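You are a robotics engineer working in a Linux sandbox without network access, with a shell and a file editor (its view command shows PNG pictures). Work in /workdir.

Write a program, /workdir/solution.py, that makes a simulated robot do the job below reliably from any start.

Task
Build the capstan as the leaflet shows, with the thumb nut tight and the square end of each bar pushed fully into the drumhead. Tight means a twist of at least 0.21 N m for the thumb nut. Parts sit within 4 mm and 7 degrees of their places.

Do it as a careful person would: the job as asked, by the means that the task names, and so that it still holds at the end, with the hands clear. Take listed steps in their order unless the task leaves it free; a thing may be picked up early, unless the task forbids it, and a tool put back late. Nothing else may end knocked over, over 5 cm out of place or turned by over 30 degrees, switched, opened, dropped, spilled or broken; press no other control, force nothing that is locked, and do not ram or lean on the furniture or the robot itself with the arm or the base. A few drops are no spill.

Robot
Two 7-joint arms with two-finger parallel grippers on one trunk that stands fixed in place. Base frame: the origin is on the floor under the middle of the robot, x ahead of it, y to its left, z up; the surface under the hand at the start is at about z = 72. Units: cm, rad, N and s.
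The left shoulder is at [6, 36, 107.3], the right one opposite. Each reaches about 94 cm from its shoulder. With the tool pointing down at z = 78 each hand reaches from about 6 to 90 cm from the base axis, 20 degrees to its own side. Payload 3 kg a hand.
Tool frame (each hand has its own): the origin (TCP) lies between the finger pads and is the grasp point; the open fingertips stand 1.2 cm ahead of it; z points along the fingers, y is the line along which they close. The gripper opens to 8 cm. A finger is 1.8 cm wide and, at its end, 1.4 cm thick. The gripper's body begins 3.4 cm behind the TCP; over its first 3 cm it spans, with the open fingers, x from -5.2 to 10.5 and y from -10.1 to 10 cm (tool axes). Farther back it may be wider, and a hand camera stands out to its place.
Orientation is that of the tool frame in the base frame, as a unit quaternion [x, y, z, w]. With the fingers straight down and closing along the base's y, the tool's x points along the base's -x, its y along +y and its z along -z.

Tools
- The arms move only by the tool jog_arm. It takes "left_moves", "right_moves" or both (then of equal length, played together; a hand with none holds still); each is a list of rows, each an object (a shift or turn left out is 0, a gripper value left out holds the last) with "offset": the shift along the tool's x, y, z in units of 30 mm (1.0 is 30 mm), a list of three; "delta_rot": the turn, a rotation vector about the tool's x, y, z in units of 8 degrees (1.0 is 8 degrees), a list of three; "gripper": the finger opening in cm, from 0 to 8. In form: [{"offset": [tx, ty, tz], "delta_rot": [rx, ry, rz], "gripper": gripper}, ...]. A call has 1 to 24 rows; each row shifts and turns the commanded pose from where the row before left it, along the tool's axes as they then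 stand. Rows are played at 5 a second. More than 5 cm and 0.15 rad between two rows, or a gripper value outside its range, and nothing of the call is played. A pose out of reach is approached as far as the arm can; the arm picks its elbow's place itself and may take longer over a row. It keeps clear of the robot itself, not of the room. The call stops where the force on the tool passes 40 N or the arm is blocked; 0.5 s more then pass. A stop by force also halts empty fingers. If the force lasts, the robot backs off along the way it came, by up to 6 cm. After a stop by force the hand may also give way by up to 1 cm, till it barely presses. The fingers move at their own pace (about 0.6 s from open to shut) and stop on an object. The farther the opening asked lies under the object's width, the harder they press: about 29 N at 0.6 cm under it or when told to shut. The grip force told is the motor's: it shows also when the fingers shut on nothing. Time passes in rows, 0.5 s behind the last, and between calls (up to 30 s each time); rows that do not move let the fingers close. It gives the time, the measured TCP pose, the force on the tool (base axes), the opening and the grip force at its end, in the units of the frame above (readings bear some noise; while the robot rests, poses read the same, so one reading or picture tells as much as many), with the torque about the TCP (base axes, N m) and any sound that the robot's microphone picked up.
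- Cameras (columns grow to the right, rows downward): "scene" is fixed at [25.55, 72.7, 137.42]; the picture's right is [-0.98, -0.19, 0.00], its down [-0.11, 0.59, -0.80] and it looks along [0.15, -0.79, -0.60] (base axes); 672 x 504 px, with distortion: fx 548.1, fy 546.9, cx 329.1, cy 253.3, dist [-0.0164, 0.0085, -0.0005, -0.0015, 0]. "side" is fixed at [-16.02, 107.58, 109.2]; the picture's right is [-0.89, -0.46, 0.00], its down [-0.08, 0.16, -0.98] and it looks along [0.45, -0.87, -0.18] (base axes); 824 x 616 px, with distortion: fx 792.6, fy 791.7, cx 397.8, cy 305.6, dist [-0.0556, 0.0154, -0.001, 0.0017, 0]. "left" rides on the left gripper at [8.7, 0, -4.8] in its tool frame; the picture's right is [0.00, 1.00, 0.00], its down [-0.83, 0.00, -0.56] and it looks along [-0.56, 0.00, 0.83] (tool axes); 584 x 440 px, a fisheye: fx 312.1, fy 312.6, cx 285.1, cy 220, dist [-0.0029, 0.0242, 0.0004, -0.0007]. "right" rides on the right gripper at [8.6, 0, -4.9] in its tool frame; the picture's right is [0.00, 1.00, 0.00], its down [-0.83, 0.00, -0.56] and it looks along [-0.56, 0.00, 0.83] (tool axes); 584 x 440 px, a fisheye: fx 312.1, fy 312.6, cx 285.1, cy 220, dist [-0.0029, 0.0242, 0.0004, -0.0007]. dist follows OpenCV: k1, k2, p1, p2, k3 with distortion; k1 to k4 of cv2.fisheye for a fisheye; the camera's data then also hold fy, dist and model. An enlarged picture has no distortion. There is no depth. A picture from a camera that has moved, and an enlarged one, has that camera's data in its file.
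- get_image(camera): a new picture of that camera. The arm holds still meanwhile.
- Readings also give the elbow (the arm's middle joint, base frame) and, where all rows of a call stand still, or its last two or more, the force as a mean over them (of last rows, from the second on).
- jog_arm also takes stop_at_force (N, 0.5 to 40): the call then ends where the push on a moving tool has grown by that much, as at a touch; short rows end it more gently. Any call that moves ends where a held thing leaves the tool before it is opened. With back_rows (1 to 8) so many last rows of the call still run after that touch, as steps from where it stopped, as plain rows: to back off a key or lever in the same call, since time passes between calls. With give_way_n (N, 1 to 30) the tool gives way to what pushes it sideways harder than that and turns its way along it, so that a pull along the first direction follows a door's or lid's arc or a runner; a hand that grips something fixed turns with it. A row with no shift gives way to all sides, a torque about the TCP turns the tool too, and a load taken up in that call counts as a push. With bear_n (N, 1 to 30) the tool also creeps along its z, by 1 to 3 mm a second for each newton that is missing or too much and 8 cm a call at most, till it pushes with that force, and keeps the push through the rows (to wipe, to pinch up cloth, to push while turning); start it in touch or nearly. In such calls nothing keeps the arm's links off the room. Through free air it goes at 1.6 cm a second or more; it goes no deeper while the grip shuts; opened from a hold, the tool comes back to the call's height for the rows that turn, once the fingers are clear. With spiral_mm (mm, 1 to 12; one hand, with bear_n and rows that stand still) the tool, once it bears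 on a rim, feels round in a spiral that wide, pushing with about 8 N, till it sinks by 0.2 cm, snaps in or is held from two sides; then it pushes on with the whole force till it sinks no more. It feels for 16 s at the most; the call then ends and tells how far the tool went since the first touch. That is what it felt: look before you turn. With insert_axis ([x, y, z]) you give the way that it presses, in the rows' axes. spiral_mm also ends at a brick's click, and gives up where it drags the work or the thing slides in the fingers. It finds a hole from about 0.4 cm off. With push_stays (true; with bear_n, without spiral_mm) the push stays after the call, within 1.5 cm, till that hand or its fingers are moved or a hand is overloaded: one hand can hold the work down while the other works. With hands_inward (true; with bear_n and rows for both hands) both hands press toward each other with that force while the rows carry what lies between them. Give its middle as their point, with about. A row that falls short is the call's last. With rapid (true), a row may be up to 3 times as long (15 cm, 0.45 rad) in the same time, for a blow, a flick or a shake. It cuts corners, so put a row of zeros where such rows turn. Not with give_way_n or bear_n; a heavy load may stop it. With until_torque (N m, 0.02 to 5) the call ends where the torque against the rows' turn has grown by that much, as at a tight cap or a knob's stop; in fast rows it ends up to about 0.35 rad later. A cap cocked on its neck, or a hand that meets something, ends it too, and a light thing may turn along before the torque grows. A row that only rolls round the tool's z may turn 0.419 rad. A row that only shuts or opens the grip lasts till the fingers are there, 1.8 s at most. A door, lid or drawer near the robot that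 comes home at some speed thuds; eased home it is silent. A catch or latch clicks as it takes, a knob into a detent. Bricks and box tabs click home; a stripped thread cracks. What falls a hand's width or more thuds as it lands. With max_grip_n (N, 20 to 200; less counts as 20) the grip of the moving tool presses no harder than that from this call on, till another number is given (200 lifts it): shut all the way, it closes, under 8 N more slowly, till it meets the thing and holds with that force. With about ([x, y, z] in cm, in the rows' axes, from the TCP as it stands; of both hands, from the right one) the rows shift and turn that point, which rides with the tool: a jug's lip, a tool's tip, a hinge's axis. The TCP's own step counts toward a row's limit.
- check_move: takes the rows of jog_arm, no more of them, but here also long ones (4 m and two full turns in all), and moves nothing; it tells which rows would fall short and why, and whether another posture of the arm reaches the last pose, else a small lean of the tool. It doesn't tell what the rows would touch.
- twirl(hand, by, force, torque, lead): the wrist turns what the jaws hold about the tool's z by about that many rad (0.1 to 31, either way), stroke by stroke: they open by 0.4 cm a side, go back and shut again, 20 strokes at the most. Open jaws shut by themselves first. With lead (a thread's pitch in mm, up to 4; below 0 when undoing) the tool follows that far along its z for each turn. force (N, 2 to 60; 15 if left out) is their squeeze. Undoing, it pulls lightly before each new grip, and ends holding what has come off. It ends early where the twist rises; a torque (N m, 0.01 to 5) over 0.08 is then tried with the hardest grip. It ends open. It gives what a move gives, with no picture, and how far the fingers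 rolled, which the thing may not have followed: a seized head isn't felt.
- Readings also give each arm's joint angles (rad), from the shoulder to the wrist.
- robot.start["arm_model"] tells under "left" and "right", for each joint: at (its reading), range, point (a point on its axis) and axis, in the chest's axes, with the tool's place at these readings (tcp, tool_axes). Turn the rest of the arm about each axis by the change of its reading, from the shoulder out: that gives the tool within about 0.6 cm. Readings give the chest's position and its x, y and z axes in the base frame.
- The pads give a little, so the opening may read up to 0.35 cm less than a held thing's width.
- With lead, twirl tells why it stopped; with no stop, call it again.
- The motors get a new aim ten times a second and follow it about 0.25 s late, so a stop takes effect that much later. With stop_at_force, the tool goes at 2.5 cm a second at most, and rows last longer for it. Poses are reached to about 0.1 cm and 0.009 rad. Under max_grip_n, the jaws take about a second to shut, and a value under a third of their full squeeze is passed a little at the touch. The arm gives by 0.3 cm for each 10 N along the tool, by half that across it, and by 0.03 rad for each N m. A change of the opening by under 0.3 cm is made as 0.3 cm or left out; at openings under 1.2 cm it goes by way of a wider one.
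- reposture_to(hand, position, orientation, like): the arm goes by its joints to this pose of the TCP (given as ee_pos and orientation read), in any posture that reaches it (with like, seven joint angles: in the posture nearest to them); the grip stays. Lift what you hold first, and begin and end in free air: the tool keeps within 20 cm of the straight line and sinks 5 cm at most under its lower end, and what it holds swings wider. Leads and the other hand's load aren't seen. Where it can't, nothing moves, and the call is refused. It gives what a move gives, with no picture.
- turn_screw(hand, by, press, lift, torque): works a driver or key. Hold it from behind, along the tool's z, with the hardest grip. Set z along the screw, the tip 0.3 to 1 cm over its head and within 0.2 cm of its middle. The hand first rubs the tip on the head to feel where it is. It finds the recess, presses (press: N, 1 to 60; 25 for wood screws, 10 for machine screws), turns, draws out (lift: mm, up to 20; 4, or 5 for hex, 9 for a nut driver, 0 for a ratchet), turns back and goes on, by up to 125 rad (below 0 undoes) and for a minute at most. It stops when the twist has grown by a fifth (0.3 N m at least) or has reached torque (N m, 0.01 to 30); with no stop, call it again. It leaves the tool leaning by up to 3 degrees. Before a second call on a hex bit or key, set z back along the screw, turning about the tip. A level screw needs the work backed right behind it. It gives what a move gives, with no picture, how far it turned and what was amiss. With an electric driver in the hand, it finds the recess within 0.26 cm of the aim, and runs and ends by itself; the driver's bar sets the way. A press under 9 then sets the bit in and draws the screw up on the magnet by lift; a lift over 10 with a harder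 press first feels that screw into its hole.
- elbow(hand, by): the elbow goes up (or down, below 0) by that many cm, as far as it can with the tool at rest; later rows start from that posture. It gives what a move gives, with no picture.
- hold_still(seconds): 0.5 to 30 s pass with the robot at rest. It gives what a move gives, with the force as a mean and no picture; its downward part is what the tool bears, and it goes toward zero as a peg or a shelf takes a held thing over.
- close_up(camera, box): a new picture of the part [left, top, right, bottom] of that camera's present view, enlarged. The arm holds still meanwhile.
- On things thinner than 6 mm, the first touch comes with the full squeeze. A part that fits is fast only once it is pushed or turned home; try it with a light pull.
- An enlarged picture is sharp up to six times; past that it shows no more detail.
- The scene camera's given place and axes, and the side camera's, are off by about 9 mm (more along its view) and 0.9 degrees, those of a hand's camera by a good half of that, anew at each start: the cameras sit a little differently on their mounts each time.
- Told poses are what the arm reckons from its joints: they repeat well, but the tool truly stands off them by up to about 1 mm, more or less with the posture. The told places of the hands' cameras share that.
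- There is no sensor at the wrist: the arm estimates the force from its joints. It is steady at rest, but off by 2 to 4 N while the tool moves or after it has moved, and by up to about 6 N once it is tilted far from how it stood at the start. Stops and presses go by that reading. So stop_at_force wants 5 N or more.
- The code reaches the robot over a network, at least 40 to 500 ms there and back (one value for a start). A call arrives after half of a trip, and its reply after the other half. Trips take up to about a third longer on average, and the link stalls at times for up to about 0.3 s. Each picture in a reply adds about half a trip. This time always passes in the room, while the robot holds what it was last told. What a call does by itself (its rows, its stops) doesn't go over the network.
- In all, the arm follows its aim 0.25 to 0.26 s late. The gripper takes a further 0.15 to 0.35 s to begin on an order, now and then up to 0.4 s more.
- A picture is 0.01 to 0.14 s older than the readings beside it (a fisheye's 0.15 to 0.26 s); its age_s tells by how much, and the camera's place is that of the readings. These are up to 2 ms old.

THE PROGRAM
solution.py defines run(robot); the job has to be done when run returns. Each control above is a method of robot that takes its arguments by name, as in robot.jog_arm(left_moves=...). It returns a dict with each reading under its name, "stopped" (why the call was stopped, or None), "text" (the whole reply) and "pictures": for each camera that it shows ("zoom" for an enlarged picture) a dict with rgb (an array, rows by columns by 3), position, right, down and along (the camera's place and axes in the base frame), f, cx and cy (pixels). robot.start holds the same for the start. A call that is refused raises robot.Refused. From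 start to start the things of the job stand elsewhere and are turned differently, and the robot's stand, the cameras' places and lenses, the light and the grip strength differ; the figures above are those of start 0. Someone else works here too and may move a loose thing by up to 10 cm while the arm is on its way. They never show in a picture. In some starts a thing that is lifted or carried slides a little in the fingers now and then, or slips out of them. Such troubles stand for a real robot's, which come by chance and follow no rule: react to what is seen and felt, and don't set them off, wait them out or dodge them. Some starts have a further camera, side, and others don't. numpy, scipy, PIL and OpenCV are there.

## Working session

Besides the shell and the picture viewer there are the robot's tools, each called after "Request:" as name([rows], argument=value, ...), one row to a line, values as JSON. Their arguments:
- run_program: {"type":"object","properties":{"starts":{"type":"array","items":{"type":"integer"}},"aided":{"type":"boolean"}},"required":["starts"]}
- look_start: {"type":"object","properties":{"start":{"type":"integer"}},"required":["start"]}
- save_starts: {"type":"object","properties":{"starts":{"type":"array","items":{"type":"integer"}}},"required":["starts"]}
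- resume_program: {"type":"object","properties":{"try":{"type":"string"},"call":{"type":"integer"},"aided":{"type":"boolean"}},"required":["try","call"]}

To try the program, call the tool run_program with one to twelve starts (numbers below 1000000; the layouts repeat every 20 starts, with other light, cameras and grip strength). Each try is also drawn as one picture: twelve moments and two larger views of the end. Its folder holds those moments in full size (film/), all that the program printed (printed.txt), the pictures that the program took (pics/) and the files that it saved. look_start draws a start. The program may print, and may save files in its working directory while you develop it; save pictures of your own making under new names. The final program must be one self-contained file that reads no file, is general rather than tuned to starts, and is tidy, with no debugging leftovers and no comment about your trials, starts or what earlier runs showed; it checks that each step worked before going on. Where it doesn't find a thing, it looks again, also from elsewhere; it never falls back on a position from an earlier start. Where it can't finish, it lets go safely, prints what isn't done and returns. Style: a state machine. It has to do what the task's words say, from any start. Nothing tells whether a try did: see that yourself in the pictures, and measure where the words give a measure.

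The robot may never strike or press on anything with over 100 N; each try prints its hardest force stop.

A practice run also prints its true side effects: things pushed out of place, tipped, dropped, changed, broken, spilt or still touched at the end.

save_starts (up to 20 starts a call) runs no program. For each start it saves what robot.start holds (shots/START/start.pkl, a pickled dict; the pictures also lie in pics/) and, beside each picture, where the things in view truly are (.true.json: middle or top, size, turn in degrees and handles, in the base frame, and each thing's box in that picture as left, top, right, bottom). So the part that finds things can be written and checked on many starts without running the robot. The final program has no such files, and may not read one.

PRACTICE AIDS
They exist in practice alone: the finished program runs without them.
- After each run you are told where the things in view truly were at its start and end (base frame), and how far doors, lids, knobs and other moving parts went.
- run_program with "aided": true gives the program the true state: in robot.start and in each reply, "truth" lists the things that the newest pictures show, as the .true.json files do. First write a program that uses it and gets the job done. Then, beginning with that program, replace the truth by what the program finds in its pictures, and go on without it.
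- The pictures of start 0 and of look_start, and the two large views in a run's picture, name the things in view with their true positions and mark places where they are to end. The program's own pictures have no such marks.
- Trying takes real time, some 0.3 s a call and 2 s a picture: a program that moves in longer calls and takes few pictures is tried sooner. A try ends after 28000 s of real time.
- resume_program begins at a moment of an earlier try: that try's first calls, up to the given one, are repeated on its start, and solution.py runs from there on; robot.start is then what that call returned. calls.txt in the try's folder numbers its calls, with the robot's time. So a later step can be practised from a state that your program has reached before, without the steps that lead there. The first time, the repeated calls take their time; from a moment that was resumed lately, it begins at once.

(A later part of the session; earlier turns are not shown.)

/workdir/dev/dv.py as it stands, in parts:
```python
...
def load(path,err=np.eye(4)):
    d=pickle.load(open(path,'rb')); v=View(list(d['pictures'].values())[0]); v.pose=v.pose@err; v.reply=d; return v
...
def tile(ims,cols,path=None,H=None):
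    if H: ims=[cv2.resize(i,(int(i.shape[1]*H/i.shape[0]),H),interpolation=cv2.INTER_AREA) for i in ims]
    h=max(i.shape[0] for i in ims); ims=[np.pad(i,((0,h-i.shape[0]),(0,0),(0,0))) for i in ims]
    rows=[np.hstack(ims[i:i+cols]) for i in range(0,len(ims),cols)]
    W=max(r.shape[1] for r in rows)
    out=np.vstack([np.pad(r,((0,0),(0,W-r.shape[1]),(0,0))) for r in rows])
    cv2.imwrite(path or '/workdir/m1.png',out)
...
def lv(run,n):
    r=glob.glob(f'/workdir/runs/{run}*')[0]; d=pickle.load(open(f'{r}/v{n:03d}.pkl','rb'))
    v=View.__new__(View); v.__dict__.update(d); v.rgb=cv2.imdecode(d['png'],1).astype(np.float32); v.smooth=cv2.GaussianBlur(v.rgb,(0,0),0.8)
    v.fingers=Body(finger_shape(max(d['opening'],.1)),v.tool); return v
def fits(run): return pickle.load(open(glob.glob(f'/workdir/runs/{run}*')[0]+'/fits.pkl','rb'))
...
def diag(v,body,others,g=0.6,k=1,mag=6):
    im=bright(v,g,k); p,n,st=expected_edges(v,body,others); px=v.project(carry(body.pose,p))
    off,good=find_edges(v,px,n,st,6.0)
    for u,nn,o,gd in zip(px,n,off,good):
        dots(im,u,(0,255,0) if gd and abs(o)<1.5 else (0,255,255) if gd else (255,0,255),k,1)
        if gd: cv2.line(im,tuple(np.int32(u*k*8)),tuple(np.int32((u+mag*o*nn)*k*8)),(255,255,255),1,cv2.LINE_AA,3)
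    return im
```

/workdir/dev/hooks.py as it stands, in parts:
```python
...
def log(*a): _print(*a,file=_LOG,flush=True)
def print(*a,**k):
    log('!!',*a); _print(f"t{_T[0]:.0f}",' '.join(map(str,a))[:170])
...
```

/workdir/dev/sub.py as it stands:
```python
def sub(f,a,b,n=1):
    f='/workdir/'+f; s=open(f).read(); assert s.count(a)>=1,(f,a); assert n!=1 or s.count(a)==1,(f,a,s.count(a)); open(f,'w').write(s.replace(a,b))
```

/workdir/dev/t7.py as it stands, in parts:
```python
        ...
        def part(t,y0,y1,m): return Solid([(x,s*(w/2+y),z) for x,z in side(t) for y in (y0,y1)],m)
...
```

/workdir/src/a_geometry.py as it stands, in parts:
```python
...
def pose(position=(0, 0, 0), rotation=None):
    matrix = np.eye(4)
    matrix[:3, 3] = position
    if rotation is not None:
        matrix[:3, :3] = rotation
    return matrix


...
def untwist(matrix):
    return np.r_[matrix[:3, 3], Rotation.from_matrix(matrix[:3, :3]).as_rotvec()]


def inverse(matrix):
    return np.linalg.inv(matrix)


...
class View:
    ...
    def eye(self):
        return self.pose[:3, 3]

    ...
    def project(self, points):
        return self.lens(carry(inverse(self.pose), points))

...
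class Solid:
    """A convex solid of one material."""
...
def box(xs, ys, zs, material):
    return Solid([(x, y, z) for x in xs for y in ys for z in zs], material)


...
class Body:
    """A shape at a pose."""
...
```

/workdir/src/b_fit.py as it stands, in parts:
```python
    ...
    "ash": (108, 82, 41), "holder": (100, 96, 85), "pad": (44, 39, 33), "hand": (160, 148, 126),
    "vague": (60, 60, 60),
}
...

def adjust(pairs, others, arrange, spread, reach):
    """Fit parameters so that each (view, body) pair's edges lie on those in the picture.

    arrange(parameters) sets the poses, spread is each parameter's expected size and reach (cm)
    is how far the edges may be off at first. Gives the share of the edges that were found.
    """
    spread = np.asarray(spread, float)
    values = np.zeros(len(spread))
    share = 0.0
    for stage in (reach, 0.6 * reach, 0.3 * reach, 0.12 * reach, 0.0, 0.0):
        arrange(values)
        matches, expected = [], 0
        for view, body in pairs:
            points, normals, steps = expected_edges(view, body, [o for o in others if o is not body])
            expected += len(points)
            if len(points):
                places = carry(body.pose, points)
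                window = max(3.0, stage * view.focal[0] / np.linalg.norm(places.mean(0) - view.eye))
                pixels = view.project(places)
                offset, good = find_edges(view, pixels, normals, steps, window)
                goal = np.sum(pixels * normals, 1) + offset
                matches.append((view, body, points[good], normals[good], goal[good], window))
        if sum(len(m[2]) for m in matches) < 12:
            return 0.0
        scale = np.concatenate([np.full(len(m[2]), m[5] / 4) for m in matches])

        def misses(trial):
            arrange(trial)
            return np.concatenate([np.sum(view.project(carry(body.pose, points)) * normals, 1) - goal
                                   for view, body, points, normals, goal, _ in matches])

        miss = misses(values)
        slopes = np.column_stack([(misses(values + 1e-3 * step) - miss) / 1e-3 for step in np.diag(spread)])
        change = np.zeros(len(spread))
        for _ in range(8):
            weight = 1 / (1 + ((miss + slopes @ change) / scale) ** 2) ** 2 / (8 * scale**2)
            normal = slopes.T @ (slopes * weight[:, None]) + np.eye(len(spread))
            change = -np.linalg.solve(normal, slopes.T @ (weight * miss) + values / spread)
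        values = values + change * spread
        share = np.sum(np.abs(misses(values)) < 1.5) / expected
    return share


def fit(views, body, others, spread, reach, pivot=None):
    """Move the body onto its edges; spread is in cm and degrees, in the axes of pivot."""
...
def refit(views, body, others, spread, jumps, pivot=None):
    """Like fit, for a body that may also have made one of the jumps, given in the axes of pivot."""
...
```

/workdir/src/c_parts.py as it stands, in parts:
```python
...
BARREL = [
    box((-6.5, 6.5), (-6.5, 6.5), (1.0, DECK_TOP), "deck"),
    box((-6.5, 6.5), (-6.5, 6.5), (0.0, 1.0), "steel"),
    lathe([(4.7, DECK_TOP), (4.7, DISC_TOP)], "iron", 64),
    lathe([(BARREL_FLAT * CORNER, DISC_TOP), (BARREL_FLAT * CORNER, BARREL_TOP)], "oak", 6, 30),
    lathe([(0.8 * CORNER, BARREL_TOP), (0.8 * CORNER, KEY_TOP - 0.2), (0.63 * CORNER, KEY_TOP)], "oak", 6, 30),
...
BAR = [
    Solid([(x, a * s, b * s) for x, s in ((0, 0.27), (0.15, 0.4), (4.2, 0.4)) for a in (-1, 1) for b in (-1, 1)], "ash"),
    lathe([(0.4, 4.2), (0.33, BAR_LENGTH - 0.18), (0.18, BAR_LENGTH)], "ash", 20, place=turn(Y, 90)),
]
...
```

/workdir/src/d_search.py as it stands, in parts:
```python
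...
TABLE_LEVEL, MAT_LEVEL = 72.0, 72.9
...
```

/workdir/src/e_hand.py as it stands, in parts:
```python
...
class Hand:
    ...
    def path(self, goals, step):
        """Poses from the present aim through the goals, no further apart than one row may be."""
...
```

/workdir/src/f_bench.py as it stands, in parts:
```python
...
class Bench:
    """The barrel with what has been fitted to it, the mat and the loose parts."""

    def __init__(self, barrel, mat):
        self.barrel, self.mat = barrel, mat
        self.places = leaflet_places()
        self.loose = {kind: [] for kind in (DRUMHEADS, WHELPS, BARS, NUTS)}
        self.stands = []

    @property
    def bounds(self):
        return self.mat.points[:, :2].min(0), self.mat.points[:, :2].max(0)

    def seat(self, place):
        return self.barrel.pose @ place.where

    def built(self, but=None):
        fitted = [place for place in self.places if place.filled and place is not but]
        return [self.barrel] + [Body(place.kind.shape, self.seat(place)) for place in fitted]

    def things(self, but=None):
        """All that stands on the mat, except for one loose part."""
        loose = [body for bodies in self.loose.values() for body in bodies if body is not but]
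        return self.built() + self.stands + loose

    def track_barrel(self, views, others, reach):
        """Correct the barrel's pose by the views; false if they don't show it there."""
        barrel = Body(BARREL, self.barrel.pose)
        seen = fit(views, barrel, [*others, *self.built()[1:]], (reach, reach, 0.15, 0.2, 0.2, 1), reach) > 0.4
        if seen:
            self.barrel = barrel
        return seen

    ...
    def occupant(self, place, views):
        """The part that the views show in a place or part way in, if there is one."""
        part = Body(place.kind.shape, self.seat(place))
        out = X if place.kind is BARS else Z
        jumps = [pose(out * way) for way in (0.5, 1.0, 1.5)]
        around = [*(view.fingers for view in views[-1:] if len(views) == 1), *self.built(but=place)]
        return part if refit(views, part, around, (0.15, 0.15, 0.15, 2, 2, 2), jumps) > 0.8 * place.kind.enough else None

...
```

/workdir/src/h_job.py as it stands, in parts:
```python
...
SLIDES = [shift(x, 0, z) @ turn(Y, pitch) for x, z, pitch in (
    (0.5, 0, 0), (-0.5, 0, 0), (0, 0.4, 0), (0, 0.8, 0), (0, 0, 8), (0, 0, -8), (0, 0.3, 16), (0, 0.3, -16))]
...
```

View /workdir/m1.png

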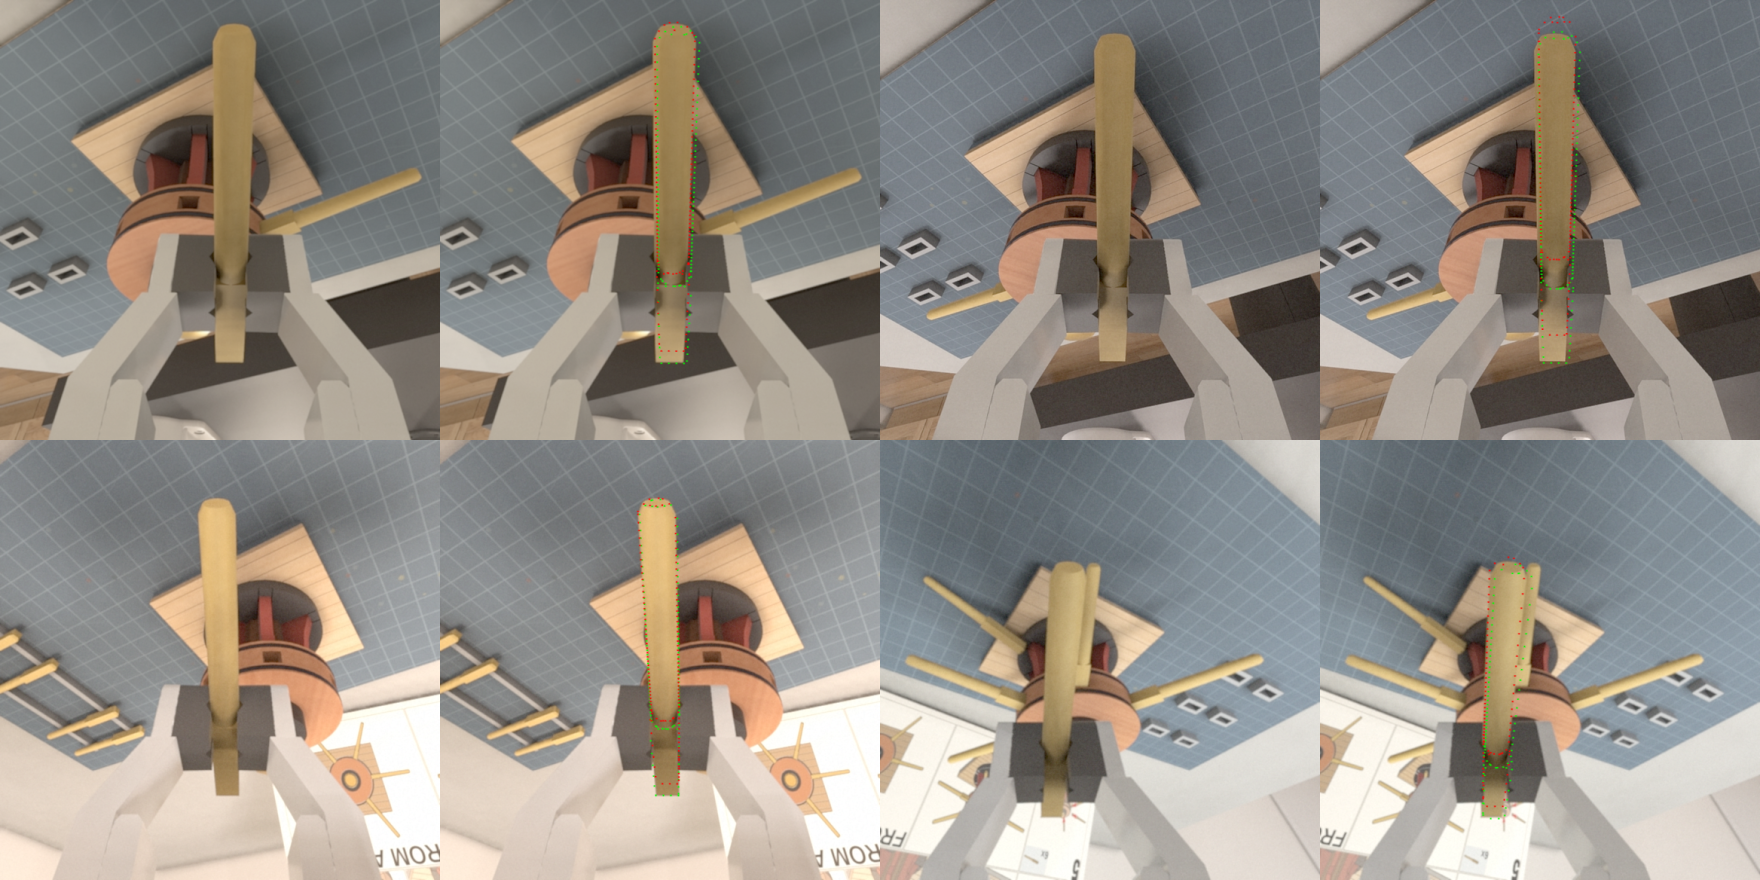

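```bash
cd /workdir; cat > dev/slips.py <<'E'
import re,glob,sys
for f in sorted(glob.glob(f'/workdir/runs/{sys.argv[1]}*/log.txt')):
    L=open(f).read().split('\n'); st=''
    for i,l in enumerate(L):
        if l.startswith('STATE'): st=l
        if l.startswith('!!') and 'slipped' in l:
            mv=[x for x in L[max(0,i-12):i] if x.startswith('    t')]
            print(f.split('/')[-2],' '.join(st.split()[1:2]+st.split()[10:13]))
            for x in mv[-2:]: print('   ',re.sub(r' F\[.*?\] M\[.*?\]| j\[.*\]','',x)[:130])
            for x in L[i-3:i]:
                if 'TEXT' in x: print('    ',x.strip()[:260])
E
python3 dev/slips.py 0
```

```text
029_start20 carry thumb nut left
        t435.6 #247 l jog_a 3  p[39.2  31.1  76.25] a[-5.8  0.4 -0.2] w2.68 
        t436.9 #248 l jog_a 4  p[39.19 31.19 87.44] a[-5.8 -0.1 -0.3] w0.0 ?
     TEXT left joints allow a turn about the tool's z of: [4.363, -2.793] | stopped in row 3 (left hand): the held thing left the tool; the commanded pose is now the measured one
029_start21 set_down thumb nut right
        t593.0 #316 r repos 0  p[50.14 -2.12 92.34] a[134.4  -0.5   6. ] w0.0 ?
     TEXT stopped (right hand): the held thing left the tool; the commanded pose is now the measured one
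029_start22 grasp drumhead left
        t428.4 #216 l jog_a 2  p[51.07 22.49 76.52] a[-30.4   0.1  -0.1] w4.14 
        t430.2 #217 l jog_a 3  p[51.   22.52 78.41] a[-30.4   0.1   0. ] w3.14 ?
     TEXT left joints allow a turn about the tool's z of: [4.189, -3.142] | stopped in row 3 (left hand): the held thing left the tool; the commanded pose is now the measured one
029_start27 carry whelp 1 left
        t260.9 #181 l jog_a 4  p[53.46 28.94 93.74] a[90.3 -0.2 -6.6] w0.76 
        t265.0 #182 l repos 0  p[58.73 12.42 93.79] a[-60.4   0.1  -6.4] w0.0 ?
     TEXT heard: thud | stopped (left hand): the held thing left the tool; the commanded pose is now the measured one
029_start39 carry whelp 5 left
        t288.2 #183 l jog_a 4  p[63.5  18.35 93.58] a[90.1 -0.3 -6.1] w0.77 
        t292.6 #184 l repos 0  p[69.31  7.98 94.07] a[-50.9  -0.1  -6.1] w0.0 ?
     TEXT heard: thud | stopped (left hand): the held thing left the tool; the commanded pose is now the measured one
031_start20 grasp drumhead left
        t374.9 #221 l jog_a 2  p[31.8   3.06 76.53] a[-61.1  -0.2  -0.1] w4.16 
        t376.3 #222 l jog_a 3  p[31.79  3.09 78.5 ] a[-61.1  -0.2  -0.1] w3.16 ?
     TEXT left joints allow a turn about the tool's z of: [4.363, -3.142] | stopped in row 3 (left hand): the held thing left the tool; the commanded pose is now the measured one
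031_start24 seat_whelp whelp 3 right
        t87.8 #53 r jog_a 4  p[45.57 -1.94 82.34] a[30.3  0.5 -6. ] w0.74 
        t90.2 #56 r jog_a 3  p[46.47 -1.48 81.85] a[29.9  0.5 -6.1] w0.0 ?
     TEXT right joints allow a turn about the tool's z of: [2.618, -4.538] | stopped in row 3 (right hand): the held thing left the tool; the commanded pose is now the measured one
031_start24 recover bar 3 right
        t890.7 #418 l jog_a 6  p[ 37.85  24.88 106.07] a[0.1 0.5 9.5] w7.99 stopped in row 5 (right hand): the held thing left the too
        t892.5 #419 r repos 0  p[ 51.94 -25.05 105.98] a[-0.2 -0.  25. ] w0.0 ?
     TEXT stops so far: 1, the hardest at 40 N
031_start26 carry whelp 1 left
        t77.7 #48 l jog_a 4  p[64.39 23.35 93.77] a[89.7  0.2 -6.3] w0.77 
        t82.4 #49 l repos 0  p[64.02  9.47 93.8 ] a[-83.8   0.2  -6. ] w0.0 ?
     TEXT heard: thud | stopped (left hand): the held thing left the tool; the commanded pose is now the measured one
031_start26 carry whelp 2 left
        t211.4 #131 l jog_a 4  p[64.48 28.9  93.7 ] a[89.7 -0.1 -6.5] w0.77 
        t213.8 #132 l repos 0  p[63.09 15.59 93.68] a[18.6  0.  -6.2] w0.0 ?
     TEXT heard: thud | stopped (left hand): the held thing left the tool; the commanded pose is now the measured one
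031_start29 carry whelp 4 right
        t82.4 #49 r jog_a 4  p[59.42  8.31 93.71] a[89.6 -0.1 -6.1] w0.78 
        t83.5 #50 r repos 0  p[60.49  1.76 94.11] a[89.5 -0.6 -6.2] w0.0 ?
     TEXT heard: thud | stopped (right hand): the held thing left the tool; the commanded pose is now the measured one
```

```bash
cd /workdir; for s in 23 25 31 39; do echo == $s; grep -n -B9 -A1 "^!! SET_DOWN\|^!! MEASURE" runs/031_start$s/log.txt | grep -v "look v\|fit#" | cut -c1-250 | head -24; done
```

```text
== 23
753-   way 0.65 ('left', array([3.9 , 0.  , 0.92]), array([180.,   0.,   0.]))
754-   way 0.72 ('left', array([3.9 , 0.  , 0.92]), array([180.,   0.,   0.]))
755-   way 0.79 ('left', array([3.9 , 0.  , 0.92]), array([180.,   0.,   0.]))
756-   way 1.35 ('left', array([3.9, 0. , 1. ]), array([180.,   0.,   8.]))
757-   way 1.16 ('left', array([3.9 , 0.  , 0.92]), array([180.,   0.,   0.]))
758-   way 1.0 ('left', array([3.9 , 0.  , 0.92]), array([180.,   0.,   0.]))
759-   way 1.25 ('left', array([3.9 , 0.  , 0.92]), array([180.,   0.,   0.]))
760-    t842.7 #427 r repos 0  p[ 54.14 -11.07  89.18] a[-29.9  -0.1  -8.1] F[-0.  0.  1.] M[0.31 0.06 0.38] w0.72 j[28 14 0 132 -13 31 69] 
761-    t844.3 #428 r jog_a 5  p[ 54.1  -11.04  78.57] a[-29.9  -0.   -8. ] F[-3.  1.  4.] M[ 0.11 -0.15  0.12] w0.72 j[30 28 -3 130 -17 18 74] stopped in row 5 (right hand): the force on the tool passed its limit at 40 N (the readings are from after
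762:!! SET_DOWN: the right hand was stopped: stopped in row 5 (right hand): the force on the tool passed its limit at 40 N (the readings are from after the stop); the commanded pose is now the measured one
763-STATE recover t 844.3 call 428 real 1030 cpu 64 bar 3 right 
--
872-   way 0.65 ('left', array([3.9 , 0.  , 0.92]), array([180.,   0.,   0.]))
873-   way 0.72 ('left', array([3.9 , 0.  , 0.92]), array([180.,   0.,   0.]))
874-   way 0.79 ('left', array([3.9 , 0.  , 0.92]), array([180.,   0.,   0.]))
875-   way 1.35 ('left', array([3.9, 0. , 1. ]), array([180.,   0.,   8.]))
876-   way 1.16 ('left', array([3.9 , 0.  , 0.92]), array([180.,   0.,   0.]))
877-   way 1.0 ('left', array([3.9 , 0.  , 0.92]), array([180.,   0.,   0.]))
878-   way 1.16 ('left', array([3.9 , 0.  , 0.92]), array([180.,   0.,   0.]))
879-    t933.1 #489 r repos 0  p[ 54.14 -10.99  89.13] a[-29.9  -0.1  -8.5] F[-0.  1.  1.] M[ 0.09 -0.1   0.33] w0.72 j[28 14 0 132 -14 31 70] 
880-    t934.5 #490 r jog_a 4  p[ 54.18 -11.11  78.69] a[-29.9  -0.4  -8.7] F[-3. -2.  6.] M[ 0.52 -0.03  0.33] w0.72 j[30 28 -3 130 -19 19 75] stopped in row 4 (right hand): the force on the tool passed its limit at 130 N (the readings are from afte
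881:!! SET_DOWN: the right hand was stopped: stopped in row 4 (right hand): the force on the tool passed its limit at 130 N (the readings are from after the stop); the commanded pose is now the measured one
882-STATE recover t 934.5 call 490 real 1182 cpu 67 bar 3 right 
--
== 25
449-    t401.6 #259 r jog_a 2  p[36.47 22.21 75.69] a[154.5  -9.6  34.7] F[1. 1. 1.] M[ 0.11  0.03 -0.04] w4.1 j[69 47 -1 99 -56 43 -37] 
450-    t403.2 #260 r jog_a 5 {'stop_at_force': 10} p[37.62 21.98 74.04] a[154.6  -9.3  35.2] F[-2. -1.  2.] M[-0.16 -0.09  0.01] w4.1 j[69 50 -2 97 -57 42 -37] 
451-    t404.6 #261 r jog_a 2  p[37.65 21.98 73.95] a[154.6  -9.3  35.2] F[-2.  1.  0.] M[-0.12 -0.22  0.04] w2.68 j[69 50 -2 97 -57 42 -37] 
452-    t406.0 #262 r jog_a 4  p[37.77 21.93 75.91] a[154.5  -9.3  35.2] F[-1. -1. -3.] M[ 0.14 -0.28 -0.04] w2.68 j[68 47 -2 98 -56 43 -39] 
453-STATE set_down t 406.0 call 262 real 473 cpu 59 thumb nut right 
454-    t407.6 #263 r jog_a 5  p[37.69 21.95 90.04] a[154.5  -9.3  35.2] F[ 0.  0. -3.] M[ 0.04 -0.19 -0.03] w2.68 j[66 31 2 104 -50 51 -48] 
455-    t407.6 #263 r repos 0  p[37.69 21.95 90.04] a[154.5  -9.3  35.2] F[ 0.  0. -3.] M[ 0.04 -0.19 -0.03] w2.68 j[66 31 2 104 -50 51 -48] refused: it found no way there; nothing moved
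456-    t413.4 #264 r jog_a 23  p[43.8   4.23 89.84] a[-60.1   6.3   3.9] F[-1. -1. -1.] M[-0.03 -0.05 -0.12] w2.68 j[-31 67 84 126 -78 66 -208] stopped in row 21 (right hand): the arm was blocked
457:!! SET_DOWN: the right hand was stopped: stopped in row 21 (right hand): the arm was blocked; the commanded pose is now the measured one
458-STATE recover t 413.4 call 264 real 481 cpu 59 thumb nut right 
--
957-   way 0.69 ('left', array([3.9 , 0.  , 0.92]), array([180.,   0.,   0.]))
958-   way 0.75 ('left', array([3.9 , 0.  , 0.92]), array([180.,   0.,   0.]))
959-   way 0.82 ('left', array([3.9 , 0.  , 0.92]), array([180.,   0.,   0.]))
960-   way 1.33 ('left', array([3.9, 0. , 1. ]), array([180.,   0.,   8.]))
961-   way 1.09 ('left', array([3.9 , 0.  , 0.92]), array([180.,   0.,   0.]))
962-   way 1.04 ('left', array([3.9 , 0.  , 0.92]), array([180.,   0.,   0.]))
963-   way 1.06 ('left', array([3.9 , 0.  , 0.92]), array([180.,   0.,   0.]))
964-    t1039.6 #551 r repos 0  p[55.97 -6.93 89.09] a[-30.5  -0.3  -0.2] F[ 2. -1. -2.] M[ 0.07  0.05 -0.09] w0.74 j[30 20 0 121 0 39 61] 
965-    t1040.9 #552 r jog_a 4  p[56.06 -7.04 78.38] a[-30.6  -0.1  -0.1] F[ 1. -2.  2.] M[ 0.24  0.04 -0.12] w0.74 j[30 33 0 120 0 27 61] stopped in row 4 (right hand): the force on the tool passed its limit at 78 N (the readings are from after the 
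966:!! SET_DOWN: the right hand was stopped: stopped in row 4 (right hand): the force on the tool passed its limit at 78 N (the readings are from after the stop); the commanded pose is now the measured one
967-STATE recover t 1040.9 call 552 real 1214 cpu 85 bar 4 right 
--
1074-   way 0.69 ('left', array([3.9 , 0.  , 0.92]), array([180.,   0.,   0.]))
== 31
875-   way 2.65 ('right', array([3.9, 0. , 1. ]), array([180.,   0.,   8.]))
876-   way 2.43 ('left', array([3.9 , 0.  , 0.92]), array([180.,   0.,   0.]))
877-   way 1000.0 None
878-    t971.5 #497 r repos 0  p[ 47.27 -25.78  89.2 ] a[29.5 -0.2  6.6] F[-1. -2.  2.] M[ 0.04 -0.12  0.31] w0.72 j[21 1 -7 147 -3 39 -13] 
879-    t973.2 #498 r jog_a 5  p[ 47.14 -25.62  75.58] a[30.  -0.1  6.8] F[-1. -2.  1.] M[ 0.14 -0.03  0.25] w0.72 j[15 23 -1 145 -5 19 -11] 
882-   hold [0.07 0.01 0.45] [-0.2  7.7 -0.1]
883-    t974.9 #500 r jog_a 3  p[ 47.21 -25.58  75.06] a[30.6 -0.   7.4] F[-1. -1. -1.] M[ 0.07 -0.01  0.18] w0.72 j[15 24 -1 144 -5 19 -11] stopped in row 3 (right hand): the force on the tool passed its limit at 40 N (the readings are from after th
884:!! SET_DOWN: the right hand was stopped: stopped in row 3 (right hand): the force on the tool passed its limit at 40 N (the readings are from after the stop); the commanded pose is now the measured one
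885-STATE recover t 974.9 call 500 real 1113 cpu 74 bar 5 right 
--
939-   way 3.59 ('left', array([3.9, 0. , 1. ]), array([180.,   0.,   8.]))
940-   way 2.43 ('left', array([3.9 , 0.  , 0.92]), array([180.,   0.,   0.]))
941-   way 1000.0 None
942-    t1017.8 #525 r repos 0  p[ 47.22 -25.67  89.19] a[30.1 -0.4  7.9] F[ 0. -1.  1.] M[0.08 0.31 0.34] w0.72 j[13 1 1 146 -4 40 -12] 
943-    t1019.3 #526 r jog_a 4  p[ 47.31 -25.65  75.73] a[30.1  0.1  8.2] F[ 1. -2. -0.] M[-0.04  0.09  0.3 ] w0.72 j[13 23 1 144 -7 21 -10] 
946-   hold [0.04 0.   0.42] [-0.2  8.3 -0. ]
947-    t1021.0 #528 r jog_a 3  p[ 47.26 -25.65  75.07] a[30.1  0.1  8.2] F[-1. -1. -1.] M[-0.08  0.11  0.34] w0.72 j[13 25 0 143 -7 20 -10] stopped in row 3 (right hand): the force on the tool passed its limit at 40 N (the readings are from after th
948:!! SET_DOWN: the right hand was stopped: stopped in row 3 (right hand): the force on the tool passed its limit at 40 N (the readings are from after the stop); the commanded pose is now the measured one
949-STATE recover t 1021.0 call 528 real 1182 cpu 77 bar 5 right 
--
1060-   way 3.59 ('left', array([3.9, 0. , 1. ]), array([180.,   0.,   8.]))
1061-   way 2.43 ('left', array([3.9 , 0.  , 0.92]), array([180.,   0.,   0.]))
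1062-   way 1000.0 None
1063-    t1115.7 #588 r repos 0  p[ 47.24 -25.68  89.21] a[30.2 -0.2  9.7] F[ 1.  1. -1.] M[-0.44  0.17  0.17] w0.72 j[20 2 -5 145 -4 43 -12] 
== 39
883-   way 1.21 ('right', array([3.9 , 0.  , 0.92]), array([180.,   0.,   0.]))
884-   way 1.14 ('right', array([3.9 , 0.  , 0.92]), array([180.,   0.,   0.]))
885-   way 1.13 ('right', array([3.9 , 0.  , 0.92]), array([180.,   0.,   0.]))
886-   way 1.72 ('right', array([3.9, 0. , 1. ]), array([180.,   0.,   8.]))
887-   way 1.26 ('right', array([3.9 , 0.  , 0.92]), array([180.,   0.,   0.]))
888-   way 1.33 ('right', array([3.9 , 0.  , 0.92]), array([180.,   0.,   0.]))
889-   way 1.41 ('right', array([3.9 , 0.  , 0.92]), array([180.,   0.,   0.]))
890-    t1047.3 #480 r repos 0  p[ 66.75 -15.45  89.15] a[30.3  0.3 -0.9] F[-2.  1. -2.] M[-0.01 -0.31 -0.06] w0.73 j[18 28 0 107 1 44 -12] 
891-    t1049.0 #481 r jog_a 5  p[ 66.84 -15.41  77.19] a[30.   0.  -1.2] F[-3. -2.  5.] M[ 0.29 -0.41 -0.05] w0.73 j[18 42 1 105 0 32 -12] stopped in row 5 (right hand): the force on the tool passed its limit at 78 N (the readings are from after the
892:!! SET_DOWN: the right hand was stopped: stopped in row 5 (right hand): the force on the tool passed its limit at 78 N (the readings are from after the stop); the commanded pose is now the measured one
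893-STATE recover t 1049.0 call 481 real 1152 cpu 77 bar 4 right 
--
915-   way 1.71 ('right', array([3.9 , 0.  , 0.92]), array([180.,   0.,   0.]))
916-   way 1.64 ('right', array([3.9 , 0.  , 0.92]), array([180.,   0.,   0.]))
917-   way 1.63 ('right', array([3.9 , 0.  , 0.92]), array([180.,   0.,   0.]))
918-   way 2.22 ('right', array([3.9, 0. , 1. ]), array([180.,   0.,   8.]))
919-   way 1.76 ('right', array([3.9 , 0.  , 0.92]), array([180.,   0.,   0.]))
920-   way 1.83 ('right', array([3.9 , 0.  , 0.92]), array([180.,   0.,   0.]))
921-   way 1.91 ('right', array([3.9 , 0.  , 0.92]), array([180.,   0.,   0.]))
922-    t1065.9 #491 r repos 0  p[ 66.77 -15.44  89.17] a[30.3  0.2 -0.5] F[-2. -1.  0.] M[ 0.1  -0.26  0.04] w0.73 j[18 28 0 107 0 44 -12] 
923-    t1067.6 #492 r jog_a 5  p[ 66.75 -15.51  77.21] a[29.8  0.3 -0.7] F[-1. -2.  2.] M[ 0.35 -0.51  0.06] w0.73 j[18 42 1 105 0 33 -11] stopped in row 5 (right hand): the force on the tool passed its limit at 82 N (the readings are from after the
924:!! SET_DOWN: the right hand was stopped: stopped in row 5 (right hand): the force on the tool passed its limit at 82 N (the readings are from after the stop); the commanded pose is now the measured one
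925-STATE recover t 1067.6 call 492 real 1177 cpu 79 bar 4 right 
--
```

```bash
cd /workdir; python3 - <<'E'
import pickle,numpy as np
np.set_printoptions(precision=2,suppress=True,linewidth=200)
s=pickle.load(open('shots/0/start.pkl','rb'))
for k,v in s['arm_model']['left'].items(): print(k,np.round(np.degrees(v)) if k in('range','at') else np.array(v))
E
ls runs/031_start23 | grep -v "^v\|^state"; ls runs/031_start23/film
```

```text
at [  7.   4.   6. 117.  -0.  59.  13.]
range [[-164.  164.]
 [ -99.   99.]
 [-164.  164.]
 [   6.  174.]
 [-164.  164.]
 [ -33.  179.]
 [-209.  119.]]
point [[ 6.   36.    0.  ]
 [ 6.   36.    0.  ]
 [ 8.12 35.72 31.53]
 [16.14 33.87 30.97]
 [52.37 25.42 18.38]
 [52.37 25.42 18.38]
 [60.92 23.4   7.67]]
axis [[ 0.    0.   -1.  ]
 [ 0.13  0.99  0.  ]
 [-0.07  0.01 -1.  ]
 [ 0.23  0.97 -0.01]
 [-0.84  0.2   0.51]
 [ 0.23  0.97  0.  ]
 [ 0.   -0.    1.  ]]
slides [False False False False False False False]
tcp [60.92 23.41 -2.33]
tool_axes [[-1. -0.  0.]
 [-0.  1.  0.]
 [-0.  0. -1.]]
calls.txt
film
film.png
fits.pkl
log.txt
pics
printed.txt
solution.py
00_0s.png
01_35s.png
02_73s.png
03_109s.png
04_152s.png
05_213s.png
06_337s.png
07_569s.png
08_742s.png
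09_866s.png
10_1012s.png
11_1165s.png
```

```bash
cd /workdir; cp -r src dev/src_031; cat > dev/t34.py <<'E'
exec(open('/workdir/dev/dv.py').read())
import re
def bench_of(run,call):
    st=pickle.load(open(f'/workdir/runs/{run}/state_{call}.pkl','rb'))
    P=st['barrel']; P=pose(P[:3,3],Rotation.from_matrix(P[:3,:3]).as_matrix())
    b=Bench(Body(BARREL,P),Body([Solid(st['mat'],'mat')],np.eye(4)))
    for p in b.places:
        for n,w,f,t in st['places']:
            if n==p.name: p.where,p.filled,p.tight=pose(w[:3,3],Rotation.from_matrix(w[:3,:3]).as_matrix()),f,t
    return b,st
def cases(run,state,name):
    L=open(f'/workdir/runs/{run}/log.txt').read().split('\n'); F=fits(run); cur=None
    for i,l in enumerate(L):
        if l.startswith('STATE'):
            w=l.split(); cur=w[1]
            if cur in('carry','check','set_down'): call=int(w[5])
        m=re.search(r'refit#(\d+) (\w+)',l)
        if m and cur in state and m[2] in name: yield int(m[1]),call,F[int(m[1])]
if __name__=='__main__':
  mode=sys.argv[1]
  for run in sorted(os.path.basename(r) for r in glob.glob('/workdir/runs/031*')):
    out=[]
    for k,call,(name,vs,p0,p1,r) in cases(run,('carry','seat_whelp') if mode!='check' else ('check',),sys.argv[2:]):
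        b,st=bench_of(run,call); v=lv(run,vs[0]); p0=pose(p0[:3,3],Rotation.from_matrix(p0[:3,:3]).as_matrix()); part=Body(globals()[name],p0)
        if mode=='check':
            pl=next(p for p in b.places if p.name==st['place']); pl.filled=True; b.track_barrel([v],[v.fingers],0.5)
            o=b.occupant(pl,[v]); d=untwist(inverse(b.seat(pl))@o.pose) if o else np.full(6,9.)
            out.append(f'#{k} {d[0]:.2f},{d[2]:.2f}'); continue
        s=refit([v],part,[v.fingers,*b.built(),*getattr(b,'surround',[])],(0.15,0.12,0.15,0.5,2,0.7),SLIDES,v.tool)
        d=untwist(inverse(p0)@part.pose); d1=untwist(inverse(p0)@p1)
        if max(abs(d[[0,2]]))>0.15 or max(abs(d1[[0,2]]))>0.15 or s<0.45: out.append(f'#{k} {r:.2f}>{s:.2f} [{d1[0]:.2f},{d1[2]:.2f}]>[{d[0]:.2f},{d[1]:.2f},{d[2]:.2f},{np.degrees(d[4]):.0f}]')
        else: out.append(f'{s:.2f}')
    print(run[-2:],' '.join(out),flush=True)
E
python3 - <<'E'
exec(open('/workdir/dev/sub.py').read())
sub('src/b_fit.py','''"vague": (60, 60, 60),''','''"table": (125, 116, 100), "vague": (60, 60, 60),''')
sub('src/b_fit.py','''def adjust(pairs''','''def weights(normals):
    """What each edge point counts for: a bar's short ends tell about as much as its long sides."""
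    sectors = (np.degrees(np.arctan2(normals[:, 1], normals[:, 0])) + 22.5) % 180 // 45
    return np.sum(sectors == sectors[:, None], axis=1) ** -0.5


def adjust(pairs''')
sub('src/b_fit.py','''        matches, expected = [], 0
''','''        matches, worth, expected = [], [], 0.0
''')
sub('src/b_fit.py','''            expected += len(points)
''','')
sub('src/b_fit.py','''goal[good], window))
''','''goal[good], window))
                worth.append(weights(normals)[good])
                expected += weights(normals).sum()
''')
sub('src/b_fit.py','''share = np.sum(np.abs(misses(values)) < 1.5) / expected''','''share = np.concatenate(worth) @ (np.abs(misses(values)) < 1.5) / expected''')
sub('src/f_bench.py','''    def seat(self, place):''','''    @property
    def surround(self):
        """The table round the mat."""
        (x0, y0), (x1, y1) = self.bounds
        spans = (((x0 - 12, x0), (y0, y1)), ((x1, x1 + 30), (y0, y1)),
                 ((x0 - 12, x1 + 30), (y0 - 25, y0)), ((x0 - 12, x1 + 30), (y1, y1 + 25)))
        return [Body([box(xs, ys, (TABLE_LEVEL - 1, TABLE_LEVEL), "table") for xs, ys in spans], np.eye(4))]

    def seat(self, place):''')
sub('src/f_bench.py','''*self.built(but=place)]
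        return part if''','''*self.built(but=place), *self.surround]
        return part if''')
E
(python3 dev/t34.py hold BAR > /tmp/a.txt &  python3 dev/t34.py check BAR > /tmp/b.txt; wait); cat /tmp/a.txt /tmp/b.txt
```

```text
20 0.83 #103 0.31>0.45 [-0.06,-0.36]>[0.07,0.11,-0.03,-1] 0.54 0.63 0.52 0.69
23 0.77 0.73 0.68 #119 0.41>0.37 [0.08,-0.53]>[-0.04,-0.09,-0.00,-1] #124 0.36>0.32 [-0.00,0.01]>[0.52,0.01,-0.06,-2] #131 0.31>0.34 [-0.03,-0.01]>[-0.03,-0.00,-0.01,-0] #136 0.36>0.36 [0.01,0.00]>[0.01,-0.00,0.01,-0] #143 0.46>0.39 [-0.48,0.05]>[-0.48,0.00,0.05,-1] #148 0.47>0.38 [-0.00,0.01]>[0.00,-0.01,0.01,0] #155 0.42>0.37 [0.00,0.00]>[-0.00,-0.00,0.01,0] #160 0.48>0.41 [0.00,-0.00]>[0.00,0.01,-0.01,0]
24 0.53 0.71 0.72 0.76 0.75 0.72 0.78 0.55 0.72
25 0.60 0.76 0.54 #133 0.37>0.34 [0.00,-0.00]>[0.01,-0.06,0.01,0] 0.68 0.72 0.55 0.63 #163 0.57>0.55 [-0.01,-0.02]>[-0.49,0.01,0.08,-0] 0.50 #175 0.57>0.56 [-0.01,0.02]>[-0.50,0.01,0.09,1] 0.73 #192 0.36>0.55 [-0.04,-0.40]>[0.03,0.09,-0.04,0] #197 0.44>0.41 [0.14,-0.57]>[-0.01,0.04,0.04,0] #202 0.43>0.35 [0.14,-0.54]>[0.14,-0.00,-0.54,-8] #209 0.42>0.44 [-0.48,0.12]>[-0.48,0.00,0.11,-0] #214 0.40>0.36 [0.00,-0.02]>[-0.00,0.02,0.00,0]
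26 
27 0.72 #94 0.30>0.52 [0.01,-0.84]>[-0.03,0.12,0.05,0] #99 0.32>0.40 [0.11,-0.58]>[0.51,0.01,-1.31,-16] 0.76 0.62 #150 0.51>0.42 [0.01,0.02]>[0.03,0.09,0.03,-0] #155 0.49>0.45 [0.01,0.01]>[0.01,0.03,0.01,1] 0.57
28 0.81 0.64 0.64 0.45 #144 0.58>0.44 [0.01,0.01]>[0.01,0.03,-0.01,-0] 0.67
29 
30 #86 0.65>0.70 [0.01,-0.37]>[0.02,-0.02,0.02,0] 0.58 0.54 0.67
31 #90 0.46>0.55 [0.04,0.04]>[0.01,0.07,-0.38,-1] 0.65 0.65 0.75 0.51 #139 0.55>0.51 [0.02,0.02]>[0.46,0.01,0.01,1] #144 0.67>0.54 [-0.04,0.49]>[0.00,0.02,0.02,1] 0.51 0.57 0.63 0.59 0.69
32 
39 0.56 0.56 0.69 0.63 0.80 #168 0.62>0.55 [0.52,0.05]>[0.08,-0.01,0.01,-0] #172 0.70>0.54 [-0.01,0.04]>[-0.46,0.01,0.05,0] #178 0.70>0.64 [-0.02,0.02]>[-0.02,-0.00,0.46,7] #183 0.73>0.60 [0.01,0.05]>[-0.38,0.00,0.03,-0] #190 0.75>0.65 [-0.00,-0.02]>[0.01,-0.01,0.50,8] 0.58 0.58 #205 0.73>0.54 [-0.48,-0.01]>[-0.01,-0.00,0.04,0]
20 #99 0.06,0.02 #126 0.10,0.01 #134 0.05,0.02 #142 0.08,-0.02 #150 0.07,0.02
23 #90 0.07,-0.03 #98 0.05,-0.03
24 #103 0.04,-0.03 #111 0.03,0.01 #173 0.03,-0.01 #181 0.05,-0.04 #189 0.06,-0.01 #220 0.03,0.00
25 #102 0.04,0.02 #129 0.01,0.02 #137 0.06,0.02 #188 0.10,-0.03 #218 9.00,9.00
26 
27 #90 0.03,-0.00 #138 0.05,-0.01 #146 0.02,0.02 #159 0.06,-0.02 #168 0.98,-0.06
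28 #90 0.06,0.02 #98 0.06,-0.00 #132 1.48,-0.00 #140 0.06,-0.02 #148 0.08,-0.02 #156 0.06,0.01
29 
30 
31 #94 0.04,-0.03 #102 0.01,-0.03 #122 0.02,-0.03 #130 0.05,-0.03
32 
39 #100 0.03,-0.02 #108 0.02,-0.03 #159 0.04,-0.01
```

```bash
cd /workdir; cat > dev/t35.py <<'E'
import sys; sys.argv=['x']; __name__='x'
exec(open('/workdir/dev/t34.py').read())
ims=[]
for run,kk,state in (('031_start25',163,'carry'),('031_start31',90,'carry'),('031_start39',172,'carry'),('031_start28',144,'carry'),('031_start28',132,'check'),('031_start27',168,'check')):
    for k,call,(name,vs,p0,p1,r) in cases(run,(state,),['BAR']):
        if k!=kk: continue
        b,st=bench_of(run,call); v=lv(run,vs[0]); p0=pose(p0[:3,3],Rotation.from_matrix(p0[:3,:3]).as_matrix()); part=Body(BAR,p0)
        if state=='check': b.track_barrel([v],[v.fingers],0.5); part.pose=b.seat(next(p for p in b.places if p.name==st['place']))
        around=[v.fingers,*b.built(),*b.surround]
        fit([v],part,around,(0.05,0.12,0.05,0.5,.5,0.7),0.2,v.tool)
        im=diag(v,part,around,k=1.5,mag=1); px=v.project(part.points)*1.5; c=int(px[:,0].mean()); ims.append(np.pad(im,((0,0),(150,150),(0,0)))[:,c:c+300])
tile(ims,6,H=876)
E
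python3 dev/t35.py
```

```text
(no output)
```

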